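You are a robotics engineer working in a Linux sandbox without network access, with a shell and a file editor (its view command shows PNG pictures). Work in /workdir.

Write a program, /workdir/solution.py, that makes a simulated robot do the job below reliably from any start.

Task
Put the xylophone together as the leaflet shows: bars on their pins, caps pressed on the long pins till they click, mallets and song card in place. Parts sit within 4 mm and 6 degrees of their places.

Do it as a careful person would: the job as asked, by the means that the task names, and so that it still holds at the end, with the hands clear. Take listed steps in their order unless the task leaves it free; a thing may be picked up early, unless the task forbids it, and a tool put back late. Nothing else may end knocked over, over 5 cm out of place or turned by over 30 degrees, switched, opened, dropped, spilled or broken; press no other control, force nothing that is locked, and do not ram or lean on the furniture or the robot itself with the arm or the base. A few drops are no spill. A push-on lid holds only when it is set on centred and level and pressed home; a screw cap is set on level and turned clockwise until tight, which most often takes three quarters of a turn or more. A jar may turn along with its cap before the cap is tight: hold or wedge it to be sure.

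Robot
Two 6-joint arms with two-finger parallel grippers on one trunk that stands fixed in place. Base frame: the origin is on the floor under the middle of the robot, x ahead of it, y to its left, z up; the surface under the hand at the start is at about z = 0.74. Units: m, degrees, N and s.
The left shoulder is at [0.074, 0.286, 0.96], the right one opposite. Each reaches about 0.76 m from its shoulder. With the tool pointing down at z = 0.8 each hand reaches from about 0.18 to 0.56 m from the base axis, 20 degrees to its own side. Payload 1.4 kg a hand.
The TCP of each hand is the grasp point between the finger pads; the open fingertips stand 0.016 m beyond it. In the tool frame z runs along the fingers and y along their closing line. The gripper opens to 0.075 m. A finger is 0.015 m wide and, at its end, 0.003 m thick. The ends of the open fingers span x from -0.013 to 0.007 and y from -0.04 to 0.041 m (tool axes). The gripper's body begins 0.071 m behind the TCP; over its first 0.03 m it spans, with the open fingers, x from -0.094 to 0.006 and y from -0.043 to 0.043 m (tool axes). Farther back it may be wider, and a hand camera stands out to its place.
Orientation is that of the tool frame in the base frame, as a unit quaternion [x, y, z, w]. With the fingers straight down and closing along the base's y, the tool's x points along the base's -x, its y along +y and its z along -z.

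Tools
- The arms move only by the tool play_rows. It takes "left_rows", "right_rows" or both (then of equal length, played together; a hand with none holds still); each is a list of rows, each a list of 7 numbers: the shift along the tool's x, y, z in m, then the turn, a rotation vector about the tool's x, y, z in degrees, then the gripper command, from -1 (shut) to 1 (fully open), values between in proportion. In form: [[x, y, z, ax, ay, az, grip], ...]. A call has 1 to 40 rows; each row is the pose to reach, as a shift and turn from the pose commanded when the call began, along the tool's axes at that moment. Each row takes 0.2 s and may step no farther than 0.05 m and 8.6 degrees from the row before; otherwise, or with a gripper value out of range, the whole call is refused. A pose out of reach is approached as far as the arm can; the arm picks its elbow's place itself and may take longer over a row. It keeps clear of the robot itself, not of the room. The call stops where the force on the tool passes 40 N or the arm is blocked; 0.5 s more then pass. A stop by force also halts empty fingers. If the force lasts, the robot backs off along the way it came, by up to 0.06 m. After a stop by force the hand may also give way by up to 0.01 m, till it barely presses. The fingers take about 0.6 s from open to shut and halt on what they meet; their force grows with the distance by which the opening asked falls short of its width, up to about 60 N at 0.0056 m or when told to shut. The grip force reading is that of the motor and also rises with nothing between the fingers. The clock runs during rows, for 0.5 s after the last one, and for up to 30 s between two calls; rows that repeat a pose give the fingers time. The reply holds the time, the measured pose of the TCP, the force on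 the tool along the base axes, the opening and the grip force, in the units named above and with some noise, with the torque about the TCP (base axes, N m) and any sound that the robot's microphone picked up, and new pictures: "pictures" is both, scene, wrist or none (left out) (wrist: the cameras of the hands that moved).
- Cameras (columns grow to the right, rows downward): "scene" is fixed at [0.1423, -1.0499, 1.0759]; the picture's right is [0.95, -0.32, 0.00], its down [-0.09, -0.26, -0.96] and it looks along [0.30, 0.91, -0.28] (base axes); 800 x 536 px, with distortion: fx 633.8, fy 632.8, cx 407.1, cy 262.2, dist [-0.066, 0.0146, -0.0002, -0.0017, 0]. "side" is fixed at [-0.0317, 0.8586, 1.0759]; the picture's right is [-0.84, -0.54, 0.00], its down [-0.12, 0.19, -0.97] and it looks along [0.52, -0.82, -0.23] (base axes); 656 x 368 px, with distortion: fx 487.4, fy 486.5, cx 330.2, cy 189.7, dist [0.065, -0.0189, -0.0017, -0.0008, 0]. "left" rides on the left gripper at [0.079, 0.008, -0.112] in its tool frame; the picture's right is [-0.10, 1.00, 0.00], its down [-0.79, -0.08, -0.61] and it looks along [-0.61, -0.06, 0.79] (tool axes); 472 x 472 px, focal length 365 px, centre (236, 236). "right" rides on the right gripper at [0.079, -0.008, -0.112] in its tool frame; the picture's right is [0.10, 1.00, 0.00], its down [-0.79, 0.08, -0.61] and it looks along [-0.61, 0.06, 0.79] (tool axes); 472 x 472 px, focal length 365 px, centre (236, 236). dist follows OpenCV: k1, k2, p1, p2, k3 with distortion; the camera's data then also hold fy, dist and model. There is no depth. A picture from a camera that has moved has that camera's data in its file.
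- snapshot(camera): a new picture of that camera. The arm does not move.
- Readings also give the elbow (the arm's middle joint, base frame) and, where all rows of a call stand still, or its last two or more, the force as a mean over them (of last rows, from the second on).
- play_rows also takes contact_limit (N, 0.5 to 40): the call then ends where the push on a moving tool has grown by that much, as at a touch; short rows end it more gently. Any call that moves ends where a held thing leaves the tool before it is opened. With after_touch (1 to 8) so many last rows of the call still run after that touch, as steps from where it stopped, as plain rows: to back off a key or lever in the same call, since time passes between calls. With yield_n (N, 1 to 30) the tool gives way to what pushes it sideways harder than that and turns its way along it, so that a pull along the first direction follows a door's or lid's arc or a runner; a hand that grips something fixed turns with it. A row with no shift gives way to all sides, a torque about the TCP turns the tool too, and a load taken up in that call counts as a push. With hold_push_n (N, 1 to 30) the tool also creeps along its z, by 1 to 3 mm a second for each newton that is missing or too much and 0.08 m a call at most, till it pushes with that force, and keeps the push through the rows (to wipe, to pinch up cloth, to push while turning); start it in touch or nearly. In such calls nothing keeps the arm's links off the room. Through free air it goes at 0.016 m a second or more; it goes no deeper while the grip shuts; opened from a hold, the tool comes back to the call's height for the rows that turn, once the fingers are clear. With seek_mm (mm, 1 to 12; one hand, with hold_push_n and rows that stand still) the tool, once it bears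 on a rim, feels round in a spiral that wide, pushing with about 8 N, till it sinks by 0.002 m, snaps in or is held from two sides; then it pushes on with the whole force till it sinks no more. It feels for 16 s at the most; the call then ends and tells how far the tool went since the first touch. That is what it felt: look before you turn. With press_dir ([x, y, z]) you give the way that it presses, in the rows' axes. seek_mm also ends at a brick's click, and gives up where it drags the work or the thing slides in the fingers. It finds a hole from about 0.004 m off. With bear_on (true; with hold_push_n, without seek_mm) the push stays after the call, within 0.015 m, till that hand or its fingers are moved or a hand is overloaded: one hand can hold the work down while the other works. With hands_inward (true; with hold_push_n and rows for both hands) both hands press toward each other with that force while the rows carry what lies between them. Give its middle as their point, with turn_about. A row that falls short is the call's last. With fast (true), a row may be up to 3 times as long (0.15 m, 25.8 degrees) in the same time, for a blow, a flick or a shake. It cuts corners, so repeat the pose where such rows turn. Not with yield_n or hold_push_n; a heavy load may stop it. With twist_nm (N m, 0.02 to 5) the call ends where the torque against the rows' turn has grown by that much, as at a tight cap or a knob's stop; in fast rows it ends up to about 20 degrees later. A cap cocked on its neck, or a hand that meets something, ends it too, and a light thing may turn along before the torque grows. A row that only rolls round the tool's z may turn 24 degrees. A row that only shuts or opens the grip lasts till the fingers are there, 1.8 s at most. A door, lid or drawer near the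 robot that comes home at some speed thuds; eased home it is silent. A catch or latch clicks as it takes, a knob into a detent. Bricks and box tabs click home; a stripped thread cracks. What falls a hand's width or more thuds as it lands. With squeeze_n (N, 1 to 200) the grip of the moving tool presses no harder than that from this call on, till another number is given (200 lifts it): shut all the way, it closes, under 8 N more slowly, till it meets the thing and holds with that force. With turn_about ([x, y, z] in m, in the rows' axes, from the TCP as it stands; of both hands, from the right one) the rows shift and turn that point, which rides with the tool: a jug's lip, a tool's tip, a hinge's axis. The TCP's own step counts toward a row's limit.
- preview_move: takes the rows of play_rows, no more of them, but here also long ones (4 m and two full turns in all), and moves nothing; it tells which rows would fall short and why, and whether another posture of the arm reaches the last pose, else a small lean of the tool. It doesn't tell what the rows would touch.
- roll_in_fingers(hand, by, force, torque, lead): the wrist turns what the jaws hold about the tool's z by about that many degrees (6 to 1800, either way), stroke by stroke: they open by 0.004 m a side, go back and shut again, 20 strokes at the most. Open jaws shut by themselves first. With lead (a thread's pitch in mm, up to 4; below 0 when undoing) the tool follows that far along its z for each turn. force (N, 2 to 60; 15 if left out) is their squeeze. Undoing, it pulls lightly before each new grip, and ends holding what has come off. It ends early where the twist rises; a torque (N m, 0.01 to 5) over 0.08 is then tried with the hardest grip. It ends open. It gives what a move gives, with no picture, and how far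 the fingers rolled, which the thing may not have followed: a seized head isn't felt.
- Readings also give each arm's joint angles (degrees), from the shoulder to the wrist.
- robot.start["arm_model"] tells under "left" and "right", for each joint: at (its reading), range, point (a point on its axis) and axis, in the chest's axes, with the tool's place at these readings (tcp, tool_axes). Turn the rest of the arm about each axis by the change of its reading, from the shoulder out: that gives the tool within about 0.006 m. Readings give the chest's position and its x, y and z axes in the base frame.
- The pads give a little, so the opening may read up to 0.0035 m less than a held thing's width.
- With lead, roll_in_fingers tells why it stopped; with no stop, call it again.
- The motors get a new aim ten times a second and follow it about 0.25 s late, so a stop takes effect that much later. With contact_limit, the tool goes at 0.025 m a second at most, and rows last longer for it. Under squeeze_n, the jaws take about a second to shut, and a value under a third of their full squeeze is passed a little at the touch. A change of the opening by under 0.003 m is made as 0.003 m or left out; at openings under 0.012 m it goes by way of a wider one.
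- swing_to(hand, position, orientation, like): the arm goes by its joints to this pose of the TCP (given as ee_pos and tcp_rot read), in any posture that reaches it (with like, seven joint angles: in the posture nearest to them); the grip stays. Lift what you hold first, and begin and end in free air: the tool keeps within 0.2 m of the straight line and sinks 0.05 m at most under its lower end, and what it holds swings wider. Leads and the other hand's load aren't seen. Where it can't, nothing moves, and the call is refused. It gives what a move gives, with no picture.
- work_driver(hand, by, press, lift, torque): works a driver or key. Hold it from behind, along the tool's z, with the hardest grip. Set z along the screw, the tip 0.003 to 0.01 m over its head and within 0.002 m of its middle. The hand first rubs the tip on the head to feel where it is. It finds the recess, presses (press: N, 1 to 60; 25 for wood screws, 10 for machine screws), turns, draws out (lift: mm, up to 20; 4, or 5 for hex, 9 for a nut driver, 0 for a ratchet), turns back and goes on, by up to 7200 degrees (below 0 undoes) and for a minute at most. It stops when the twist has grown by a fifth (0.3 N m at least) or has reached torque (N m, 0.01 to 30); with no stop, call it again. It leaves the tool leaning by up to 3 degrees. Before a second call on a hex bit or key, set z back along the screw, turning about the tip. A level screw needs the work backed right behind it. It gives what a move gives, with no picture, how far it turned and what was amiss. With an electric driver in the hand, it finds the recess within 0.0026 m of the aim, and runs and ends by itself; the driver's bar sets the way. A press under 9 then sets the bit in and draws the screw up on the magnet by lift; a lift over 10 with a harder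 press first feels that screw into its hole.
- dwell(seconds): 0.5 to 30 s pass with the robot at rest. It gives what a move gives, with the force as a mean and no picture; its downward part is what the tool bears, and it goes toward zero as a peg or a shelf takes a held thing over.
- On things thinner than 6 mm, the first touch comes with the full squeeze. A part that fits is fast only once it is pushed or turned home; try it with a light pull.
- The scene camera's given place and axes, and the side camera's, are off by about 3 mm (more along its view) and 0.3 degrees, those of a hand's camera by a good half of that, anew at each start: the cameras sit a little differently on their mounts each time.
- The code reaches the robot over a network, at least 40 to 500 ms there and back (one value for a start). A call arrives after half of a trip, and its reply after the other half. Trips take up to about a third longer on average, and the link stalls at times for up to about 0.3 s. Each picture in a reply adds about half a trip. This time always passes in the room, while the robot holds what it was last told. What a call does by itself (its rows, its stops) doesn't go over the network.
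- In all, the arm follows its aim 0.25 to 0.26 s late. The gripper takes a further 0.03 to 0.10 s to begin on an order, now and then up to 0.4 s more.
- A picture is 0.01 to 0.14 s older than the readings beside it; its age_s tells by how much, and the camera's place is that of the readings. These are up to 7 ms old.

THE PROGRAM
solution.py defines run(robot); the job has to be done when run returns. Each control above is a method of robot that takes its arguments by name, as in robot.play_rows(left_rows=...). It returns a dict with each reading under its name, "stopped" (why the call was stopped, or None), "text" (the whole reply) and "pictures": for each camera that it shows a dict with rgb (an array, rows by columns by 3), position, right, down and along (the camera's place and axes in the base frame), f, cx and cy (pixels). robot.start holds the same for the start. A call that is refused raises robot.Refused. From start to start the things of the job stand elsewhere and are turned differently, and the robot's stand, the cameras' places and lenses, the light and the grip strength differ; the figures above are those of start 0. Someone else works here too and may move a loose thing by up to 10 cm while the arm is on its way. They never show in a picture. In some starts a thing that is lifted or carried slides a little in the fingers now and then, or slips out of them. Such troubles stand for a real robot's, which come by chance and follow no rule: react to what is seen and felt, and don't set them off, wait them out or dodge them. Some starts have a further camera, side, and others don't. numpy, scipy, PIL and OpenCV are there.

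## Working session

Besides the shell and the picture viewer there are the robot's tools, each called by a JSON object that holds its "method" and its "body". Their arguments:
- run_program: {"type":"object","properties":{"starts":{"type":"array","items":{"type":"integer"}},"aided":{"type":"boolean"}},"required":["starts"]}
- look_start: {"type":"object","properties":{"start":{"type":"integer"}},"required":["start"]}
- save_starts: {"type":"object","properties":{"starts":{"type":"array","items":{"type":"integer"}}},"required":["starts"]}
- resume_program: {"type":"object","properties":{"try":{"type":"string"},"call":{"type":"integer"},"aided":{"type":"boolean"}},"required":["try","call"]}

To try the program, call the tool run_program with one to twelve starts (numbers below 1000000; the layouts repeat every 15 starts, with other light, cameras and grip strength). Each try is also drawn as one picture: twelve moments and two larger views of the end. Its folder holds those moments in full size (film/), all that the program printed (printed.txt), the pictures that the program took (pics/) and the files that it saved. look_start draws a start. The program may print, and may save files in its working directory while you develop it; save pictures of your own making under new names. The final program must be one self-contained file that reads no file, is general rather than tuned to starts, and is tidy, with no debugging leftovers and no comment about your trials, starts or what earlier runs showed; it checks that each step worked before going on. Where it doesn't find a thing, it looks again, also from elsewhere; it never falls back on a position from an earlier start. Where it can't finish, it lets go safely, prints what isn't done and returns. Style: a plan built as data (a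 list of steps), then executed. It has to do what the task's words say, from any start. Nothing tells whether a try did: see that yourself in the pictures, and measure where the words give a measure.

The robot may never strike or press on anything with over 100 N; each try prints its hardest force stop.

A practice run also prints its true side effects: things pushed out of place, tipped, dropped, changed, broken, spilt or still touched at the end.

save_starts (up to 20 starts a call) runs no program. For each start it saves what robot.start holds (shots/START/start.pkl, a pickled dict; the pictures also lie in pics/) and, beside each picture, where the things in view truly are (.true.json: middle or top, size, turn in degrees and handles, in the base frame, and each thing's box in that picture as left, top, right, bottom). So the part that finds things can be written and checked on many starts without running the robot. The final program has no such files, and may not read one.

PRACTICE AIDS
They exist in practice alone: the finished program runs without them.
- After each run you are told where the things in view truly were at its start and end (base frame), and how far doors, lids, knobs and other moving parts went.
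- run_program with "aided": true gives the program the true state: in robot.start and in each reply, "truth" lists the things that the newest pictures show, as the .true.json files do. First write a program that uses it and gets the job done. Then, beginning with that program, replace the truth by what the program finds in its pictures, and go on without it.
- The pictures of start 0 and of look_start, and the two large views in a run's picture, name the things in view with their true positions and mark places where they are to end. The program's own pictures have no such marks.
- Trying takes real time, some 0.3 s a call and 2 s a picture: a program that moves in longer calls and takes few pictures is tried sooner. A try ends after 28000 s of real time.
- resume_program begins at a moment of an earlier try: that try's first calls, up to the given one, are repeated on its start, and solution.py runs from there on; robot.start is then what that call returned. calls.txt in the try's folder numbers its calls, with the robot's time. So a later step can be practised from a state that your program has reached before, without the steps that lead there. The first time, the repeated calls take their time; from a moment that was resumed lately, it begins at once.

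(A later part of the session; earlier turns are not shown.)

View /workdir/runs/010_start15/film.png

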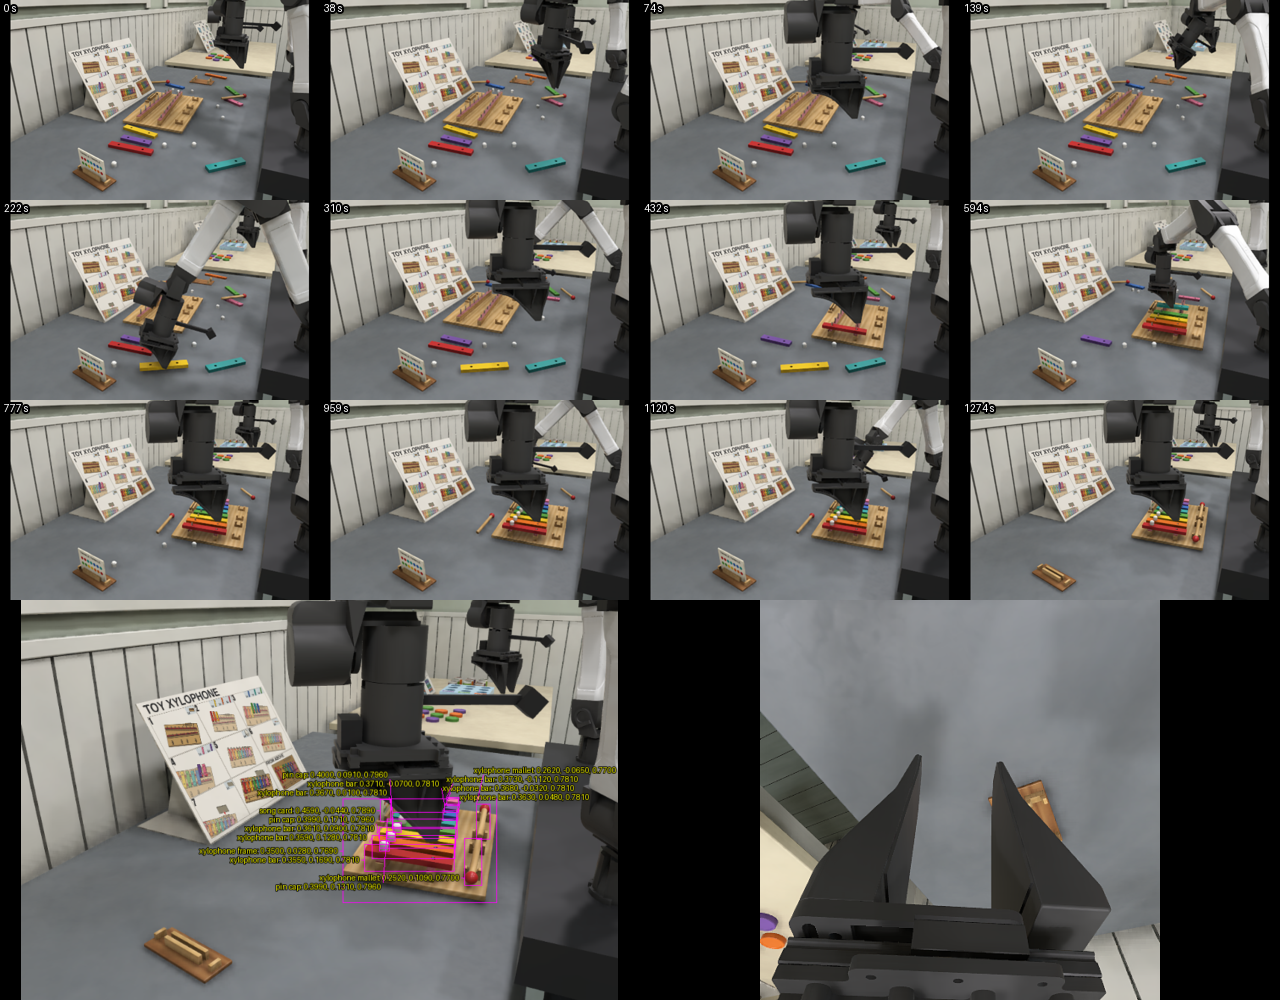

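```bash
cd /workdir; wc -l dev/*.py; ls runs
```

```text
   171 dev/a_base.py
   202 dev/b_things.py
   436 dev/c_vision.py
   169 dev/d_scene.py
   153 dev/e_arm.py
    41 dev/exp1.py
    46 dev/exp2.py
    39 dev/exp3.py
    42 dev/exp4.py
    29 dev/exp5.py
    15 dev/exp6.py
    22 dev/exp7.py
    27 dev/expc.py
   362 dev/f_plan.py
   103 dev/fit0.py
   356 dev/g_skills.py
    35 dev/h_run.py
    53 dev/kin.py
  1907 dev/lib.py
    99 dev/u.py
    26 dev/y_note.py
    25 dev/z_log.py
  4358 total
002_start14
003_start14
003_start9
004_start14
004_start5
004_start7
005_start0
005_start1
005_start10
005_start11
005_start2
005_start3
005_start4
005_start5
005_start6
005_start7
005_start8
005_start9
006_start12
006_start13
006_start14
007_start11
007_start26
008_start11
008_start26
009_start11
010_start15
010_start17
010_start24
010_start41
```

```bash
cd /workdir/dev; cat a_base.py b_things.py
```

```text
"""Puts the toy xylophone together: bars, caps, mallets and song card, in the leaflet's order."""
import cv2
import numpy as np
from scipy.spatial.transform import Rotation as Rot

# ----------------------------------------------------------------------------- geometry

UP = np.array([0.0, 0.0, 1.0])
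TABLE = 0.74


def rx(deg):
    c, s = np.cos(np.radians(deg)), np.sin(np.radians(deg))
    return np.array([[1, 0, 0], [0, c, -s], [0, s, c]])


def ry(deg):
    c, s = np.cos(np.radians(deg)), np.sin(np.radians(deg))
    return np.array([[c, 0, s], [0, 1, 0], [-s, 0, c]])


def rz(deg):
    c, s = np.cos(np.radians(deg)), np.sin(np.radians(deg))
    return np.array([[c, -s, 0], [s, c, 0], [0, 0, 1]])


def pose(R=np.eye(3), p=(0, 0, 0)):
    T = np.eye(4)
    T[:3, :3], T[:3, 3] = R, p
    return T


def flat(x, y, yaw=0.0, z=TABLE):
    return pose(rz(yaw), (x, y, z))


def inv(T):
    return pose(T[:3, :3].T, -T[:3, :3].T @ T[:3, 3])


def apply(T, P):
    return np.asarray(P, float) @ T[:3, :3].T + T[:3, 3]


def shifted(T, d):
    return pose(T[:3, :3], T[:3, 3] + d)


def step6(x):
    """The pose for a shift (m) and a rotation vector (rad)."""
    return pose(cv2.Rodrigues(np.array(x[3:], float))[0], x[:3])


def rotvec(R):
    return Rot.from_matrix(R).as_rotvec()


def vector6(T):
    return np.r_[T[:3, 3], rotvec(T[:3, :3])]


def skew(v):
    return np.array([[0, -v[2], v[1]], [v[2], 0, -v[0]], [-v[1], v[0], 0]])


def adjoint(T):
    A = np.zeros((6, 6))
    A[:3, :3] = A[3:, 3:] = T[:3, :3]
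    A[:3, 3:] = skew(T[:3, 3]) @ T[:3, :3]
    return A


def yaw_of(T):
    return np.degrees(np.arctan2(T[1, 0], T[0, 0]))


def levelled(T):
    return flat(*T[:2, 3], yaw_of(T))


def wrap(deg, period=360.0):
    return (deg + period / 2) % period - period / 2


def norm(v):
    return np.linalg.norm(v, axis=-1)


def unit(v):
    return v / (np.linalg.norm(v, axis=-1, keepdims=True) + 1e-12)


def tool_rot(heading, tilt, lean=0.0):
    """Fingers down, the camera behind them; tilt leans the fingers toward the heading."""
    return rz(heading) @ ry(-tilt) @ rx(lean) @ np.diag([-1.0, 1.0, -1.0])


# ----------------------------------------------------------------------------- the arms' kinematics

SIDE = {"left": 1.0, "right": -1.0}
PAN_AXIS = {hand: np.array([0.06, 0.3 * s, 0.96]) for hand, s in SIDE.items()}
L_SHOULDER, L_UPPER, L_FORE, L_RISE, L_WRIST, L_HAND, L_OFF = 0.02, 0.264, 0.245, 0.06, 0.074, 0.1664, 0.044
LIMITS = np.array([[-148, 173], [-88, 118], [2, 175], [-88, 88], [2, 178], [-118, 118]], float)
STIFFNESS = np.array([80.0, 80.0, 80.0, 10.0, 10.0, 10.0])
TOOL_AXES = np.array([[0, 0, 1.0], [0, 1, 0], [-1, 0, 0]])
MOUNT = {"left": pose(Rot.from_quat([-0.2173, -0.2395, 0.701, 0.6357]).as_matrix(), (0.079, 0.0076, -0.1124)),
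         "right": pose(Rot.from_quat([-0.2395, -0.2173, 0.6357, 0.701]).as_matrix(), (0.079, -0.0076, -0.1124))}


def chain(hand, q):
    """The tool's pose, and a point on each joint's axis with that axis."""
    s, p = SIDE[hand], PAN_AXIS[hand]
    R = rz(-s * q[0])
    points, axes = [p], [-s * UP]
    for link, angle in (((L_SHOULDER, 0, 0), q[1]), ((0, 0, L_UPPER), q[2] - 90), ((L_FORE, 0, L_RISE), q[3])):
        p = p + R @ link
        points.append(p)
        axes.append(R[:, 1])
        R = R @ ry(angle)
    p = p + L_WRIST * R[:, 0]
    axes.append(s * R[:, 2])
    R = R @ rz(s * (q[4] - 90))
    axes.append(-s * R[:, 0])
    R = R @ rx(-s * q[5])
    return pose(R @ TOOL_AXES, p + R @ (L_HAND, 0, -L_OFF)), np.array(points + [p, p]), np.array(axes)


def forward(hand, q):
    return chain(hand, q)[0]


def inverse(hand, T):
    """Joint angles for a tool pose or a stack of them; NaN where it is out of reach."""
    s, R = SIDE[hand], T[..., :3, :3]
    w = T[..., :3, 3] - L_OFF * R[..., 0] - L_HAND * R[..., 2] - PAN_AXIS[hand]
    pan = np.arctan2(w[..., 1], w[..., 0])
    out = np.cos(pan)[..., None] * R[..., 0, :] + np.sin(pan)[..., None] * R[..., 1, :]
    across = np.cos(pan)[..., None] * R[..., 1, :] - np.sin(pan)[..., None] * R[..., 0, :]
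    pitch = np.arctan2(-R[..., 2, 2], out[..., 2])
    yaw = np.arcsin(np.clip(across[..., 2], -1, 1))
    normal = np.sin(pitch)[..., None] * out + np.cos(pitch)[..., None] * R[..., 2, :]
    roll = np.arctan2(normal[..., 1], -normal[..., 0])
    r = np.hypot(w[..., 0], w[..., 1]) - L_SHOULDER - L_WRIST * np.cos(pitch)
    h = w[..., 2] + L_WRIST * np.sin(pitch)
    fore = np.hypot(L_FORE, L_RISE)
    c = (r * r + h * h - L_UPPER ** 2 - fore ** 2) / (2 * L_UPPER * fore)
    bend = np.arccos(np.where(np.abs(c) <= 1, c, np.nan))
    shoulder = np.arctan2(r, h) - np.arctan2(fore * np.sin(bend), L_UPPER + fore * np.cos(bend))
    elbow = bend + np.arctan2(L_RISE, L_FORE)
    return np.degrees(np.stack([-s * pan, shoulder, elbow, pitch - shoulder - elbow + np.pi / 2,
                                s * yaw + np.pi / 2, -s * roll], -1))


def margin(q):
    """Degrees to the nearest joint limit."""
    return np.nan_to_num(np.minimum(q - LIMITS[:, 0], LIMITS[:, 1] - q).min(-1), nan=-999.0)


def jacobian(hand, q):
    T, points, axes = chain(hand, q)
    return np.r_[np.cross(axes, T[:3, 3] - points).T, axes.T]


def gravity_torque(hand, q):
    T, p, axes = chain(hand, q)
    masses = np.array([0, 1.5, 1.0, 0.45, 0.4, 0.7])
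    centres = np.array([p[0], (p[1] + p[2]) / 2, (p[2] + p[3]) / 2, (p[3] + p[4]) / 2, p[4],
                        apply(T, (-0.035, 0, -0.1))])
    moments = np.cumsum((masses[:, None] * centres)[::-1], 0)[::-1] - np.cumsum(masses[::-1])[::-1, None] * p
    return -9.81 * (moments[:, 1] * axes[:, 0] - moments[:, 0] * axes[:, 1])


# ----------------------------------------------------------------------------- the things and their shapes

COLOURS = ["red", "orange", "yellow", "green", "teal", "blue", "purple", "pink"]
BAR_WIDTH, BAR_HEIGHT, HOLE_RADIUS = 0.024, 0.011, 0.0034
CAP_RADIUS, CAP_CROWN, CAP_SHOULDER, CAP_HEIGHT = 0.0075, 0.0052, 0.0108, 0.014
BALL_RADIUS, HANDLE_RADIUS, HANDLE_END = 0.0105, 0.0055, -0.1435
CARD_HALF = np.array([0.05, 0.002, 0.035])
BOARD_TOP, FELT_TOP, SHORT_PIN_TOP, LONG_PIN_TOP, CAP_SEAT = 0.0138, 0.0357, 0.049, 0.058, 0.049
BARS_V, CRADLES_U, CRADLES_V, CRADLE_FLOOR = 0.015, (-0.126, -0.03, 0.03, 0.126), -0.0937, 0.0233
SLOT, BALL_U = np.array([0.0805, 0.1053, BOARD_TOP]), 0.155


def bar_length(i):
    return 0.150 - 0.007 * i


def pin_place(i, long):
    """Where pin i stands on the frame. The frame's x runs from the red bar to the pink one."""
    return np.array([-0.14 + 0.04 * i, BARS_V + (0.28 if long else -0.28) * bar_length(i),
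                     LONG_PIN_TOP if long else SHORT_PIN_TOP])


class Box:
    def __init__(self, centre, half, yaw=0.0):
        self.T, self.half = pose(rz(yaw), centre), np.array(half, float)
        self.corners = apply(self.T, self.half * [(x, y, z) for x in (-1, 1) for y in (-1, 1) for z in (-1, 1)])

    def distance(self, points):
        """Signed distance of points, which are given in the axes of the box's thing."""
        d = np.abs((points - self.T[:3, 3]) @ self.T[:3, :3]) - self.half
        return norm(np.maximum(d, 0)) + np.minimum(d.max(-1), 0)


def box_edges(box, spacing=0.003):
    """Points on a box's edges, each with the edge's run and the normals of the two faces that meet there."""
    rows, R = [], box.T[:3, :3].T
    for a in range(3):
        n = int(2 * box.half[a] / spacing + 0.5)
        for t in (np.arange(n) * 2 + 1) / max(n, 1) - 1:
            rows += [(box.T[:3, 3] + t * box.half[a] * R[a] + b * box.half[a - 1] + c * box.half[a - 2], R[a], b, c)
                     for b in (-R[a - 1], R[a - 1]) for c in (-R[a - 2], R[a - 2])]
    return rows


def round_edges(profile, centre=(0, 0, 0), count=24, sides=()):
    """The same for an upright turned shape. The profile runs over its faces, as radius and height.

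    sides are further points of the profile, on upright faces, that show where these turn away from the eye.
    """
    profile, rows = np.array([(r, 0, z) for r, z in profile]), []
    normals = np.cross((0, 1, 0), unit(np.diff(profile, axis=0)))
    for angle in np.arange(count) * 360 / count:
        R, before, after = rz(angle), rz(angle - 180 / count), rz(angle + 180 / count)
        rows += [(centre + R @ p, R[:, 1], R @ b, R @ c) for p, b, c in zip(profile[1:], normals, normals[1:])]
        rows += [(centre + R @ (r, 0, z), UP, before[:, 0], after[:, 0]) for r, z in sides]
    return rows


class Outline:
    """Called with an eye, it gives the points that show as edges, their run and their outward way.

    With creases these include the edges between two faces that the eye sees.
    """

    def __init__(self, material, rows, creases=False):
        self.material, self.rows, self.creases = material, np.array(rows).transpose(1, 0, 2), creases

    def __call__(self, eye):
        point, run, b, c = self.rows
        low, high = np.sort([(unit(eye - point) * normal).sum(1) for normal in (b, c)], 0)
        on = (low < 0) & (high > 0) | self.creases & (low > 0.12)
        return point[on], run[on], (b + c)[on]


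class BallOutline:
    def __init__(self, material, radius):
        self.material, self.radius = material, radius

    def __call__(self, eye):
        a = unit(np.cross(eye, (0.6, 0.8, 0.01)))
        b = np.cross(unit(eye), a)
        turn = np.linspace(0, 2 * np.pi, 24, endpoint=False)[:, None]
        out = np.cos(turn) * a + np.sin(turn) * b
        return self.radius * out, np.cross(unit(eye), out), out


class RodOutline:
    """Both sides and the far end of a rod along x."""

    def __init__(self, material, radius, start, end):
        self.material, self.radius, self.end = material, radius, end
        self.axis = np.outer(np.linspace(start, end + 0.004, 28), (1, 0, 0))

    def __call__(self, eye):
        x = np.array([1.0, 0, 0])
        side = unit(np.cross(eye, x))
        rim = np.cross(x, side) * np.sign(eye[0] - self.end) * self.radius + self.end * x
        n = len(self.axis)
        return (np.r_[self.axis + self.radius * side, self.axis - self.radius * side,
                      rim + np.outer((-0.001, 0, 0.001), side)],
                np.array([x] * 2 * n + [side] * 3), np.array([side] * n + [-side] * n + [-x] * 3))


def ring(radius, z, n=24):
    turn = np.linspace(0, 2 * np.pi, n, endpoint=False)
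    return np.c_[radius * np.cos(turn), radius * np.sin(turn), np.full(n, z)]


class Thing:
    """Something on the table, at the pose T. Boxes bound it. A camera finds it by its outlines, which go by
    colour, and from near by its details, which go by contrast. seat is its pose on the frame once it is there."""

    def __init__(self, name, kind, boxes, outlines=(), details=(), index=0):
        self.name, self.kind, self.index = name, kind, index
        self.boxes, self.outlines, self.details = boxes, list(outlines), list(details)
        self.T = self.seat = self.last_seen = None

    @property
    def loose(self):
        return self.kind in ("bar", "cap", "mallet") and self.seat is None

    def lose(self):
        if self.T is not None:
            self.last_seen, self.T, self.seat = self.T[:3, 3], None, None


def make_bar(i):
    box = Box((0, 0, BAR_HEIGHT / 2), (bar_length(i) / 2, BAR_WIDTH / 2, BAR_HEIGHT / 2))
    holes = [row for x in (-0.28, 0.28) for row in round_edges(
        [(0.01, BAR_HEIGHT), (HOLE_RADIUS, BAR_HEIGHT), (HOLE_RADIUS, 0)], (x * bar_length(i), 0, 0), 20)]
    return Thing(COLOURS[i] + " bar", "bar", [box], [Outline(COLOURS[i], box_edges(box))], [Outline(None, holes, True)], i)


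def make_cap(i):
    box = Box((0, 0, CAP_HEIGHT / 2), (CAP_RADIUS, CAP_RADIUS, CAP_HEIGHT / 2))
    profile = [(0, 0), (CAP_RADIUS, 0), (CAP_RADIUS, CAP_SHOULDER), (CAP_CROWN, CAP_HEIGHT), (0, CAP_HEIGHT)]
    sides = [(CAP_RADIUS, z) for z in np.linspace(0.002, CAP_SHOULDER - 0.001, 4)]
    bright = round_edges([(0, CAP_SHOULDER - 0.001), (CAP_RADIUS, CAP_SHOULDER), (0, CAP_SHOULDER + 0.001)])
    return Thing(f"cap {i + 1}", "cap", [box], [Outline("white", bright)],
                 [Outline(None, round_edges(profile, count=36, sides=sides))], i)


def make_mallet(i):
    boxes = [Box((0, 0, 0), [BALL_RADIUS] * 3),
             Box((HANDLE_END / 2, 0, 0), (-HANDLE_END / 2, HANDLE_RADIUS, HANDLE_RADIUS))]
    outlines = [BallOutline("red", BALL_RADIUS), RodOutline("wood", HANDLE_RADIUS, -0.022, HANDLE_END)]
    return Thing(f"mallet {i + 1}", "mallet", boxes, outlines, index=i)


def make_card():
    box = Box((0, 0, CARD_HALF[2]), CARD_HALF)
    return Thing("song card", "card", [box], [Outline("white", box_edges(box))])


def slot_boxes(x, y, z):
    return [Box((x, y + s * 0.0057, z + 0.0068), (0.035, 0.0032, 0.0068)) for s in (-1, 1)] + \
           [Box((x + s * 0.0554, y, z + 0.0046), (0.0028, 0.0087, 0.0046)) for s in (-1, 1)]


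def make_frame():
    board = Box((0, 0, 0.0082), (0.175, 0.12, 0.0056))
    rails = [Box((0, BARS_V + s * 0.0353, 0.0247), (0.165, 0.007, 0.011), -s * 2.81) for s in (-1, 1)]
    felts = [Box(rail.T[:3, 3] + 0.0103 * UP, (0.165, 0.007, 0.0007), yaw_of(rail.T)) for rail in rails]
    blocks = slot_boxes(*SLOT) + [Box((u, CRADLES_V + s * 0.0105, 0.0234), (0.005, 0.0035, 0.0096))
                                  for u in CRADLES_U for s in (-1, 1)]
    floors = [Box((u, CRADLES_V, 0.0185), (0.005, 0.007, 0.0048)) for u in CRADLES_U]
    tips = [pin_place(i, long) for i in range(8) for long in (False, True)]
    pins = [Box(tip * (1, 1, 0.5), (0.002, 0.002, tip[2] / 2)) for tip in tips]
    pin_edges = [row for tip in tips for row in round_edges([(0.0024, -0.0024), (0.0012, 0), (0, 0)], tip, 12,
                                                            [(0.0024, z) for z in np.linspace(-0.0025, -0.01, 6)])]
    outlines = [Outline("warm", box_edges(board, 0.006)), Outline("felt", [r for f in felts for r in box_edges(f, 0.004)])]
    details = [Outline(None, pin_edges), Outline(None, [row for box in blocks for row in box_edges(box, 0.004)], True)]
    return Thing("frame", "frame", [board, *rails, *blocks, *floors, *pins], outlines, details)


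def make_stand():
    base = Box((0, 0, 0.003), (0.0675, 0.025, 0.003))
    return Thing("card stand", "fixture", [base] + slot_boxes(0, 0, 0.006), [Outline("warm", box_edges(base))])


def make_rack():
    base = Box((0, 0, 0.003), (0.0575, 0.0425, 0.003))
    posts = [Box((x, 0, 0.013), (0.01, 0.04, 0.013)) for x in (-0.046, 0.046)]
    return Thing("mallet rack", "fixture", [base] + posts, [Outline("warm", box_edges(base))])


def make_leaflet():
    """It leans back from its foot, along its x."""
    return Thing("leaflet", "fixture", [Box((0.09 + 0.025 * k, 0, 0.045 * k + 0.0225), (0.1, 0.23, 0.0225)) for k in range(6)])


def seat_of(thing, place=None):
    """Where a thing belongs, in the frame's axes. place is the number of a cap's pin or a mallet's cradles."""
    place = thing.index if place is None else place
    if thing.kind == "bar":
        return flat(pin_place(place, True)[0], BARS_V, 90, FELT_TOP)
    if thing.kind == "cap":
        return flat(*pin_place(place, True)[:2], 0, CAP_SEAT)
    if thing.kind == "mallet":
        return flat(0, CRADLES_V, 180 * place, CRADLE_FLOOR + HANDLE_RADIUS) @ pose(p=(BALL_U, 0, 0))
    return pose(p=SLOT)
```

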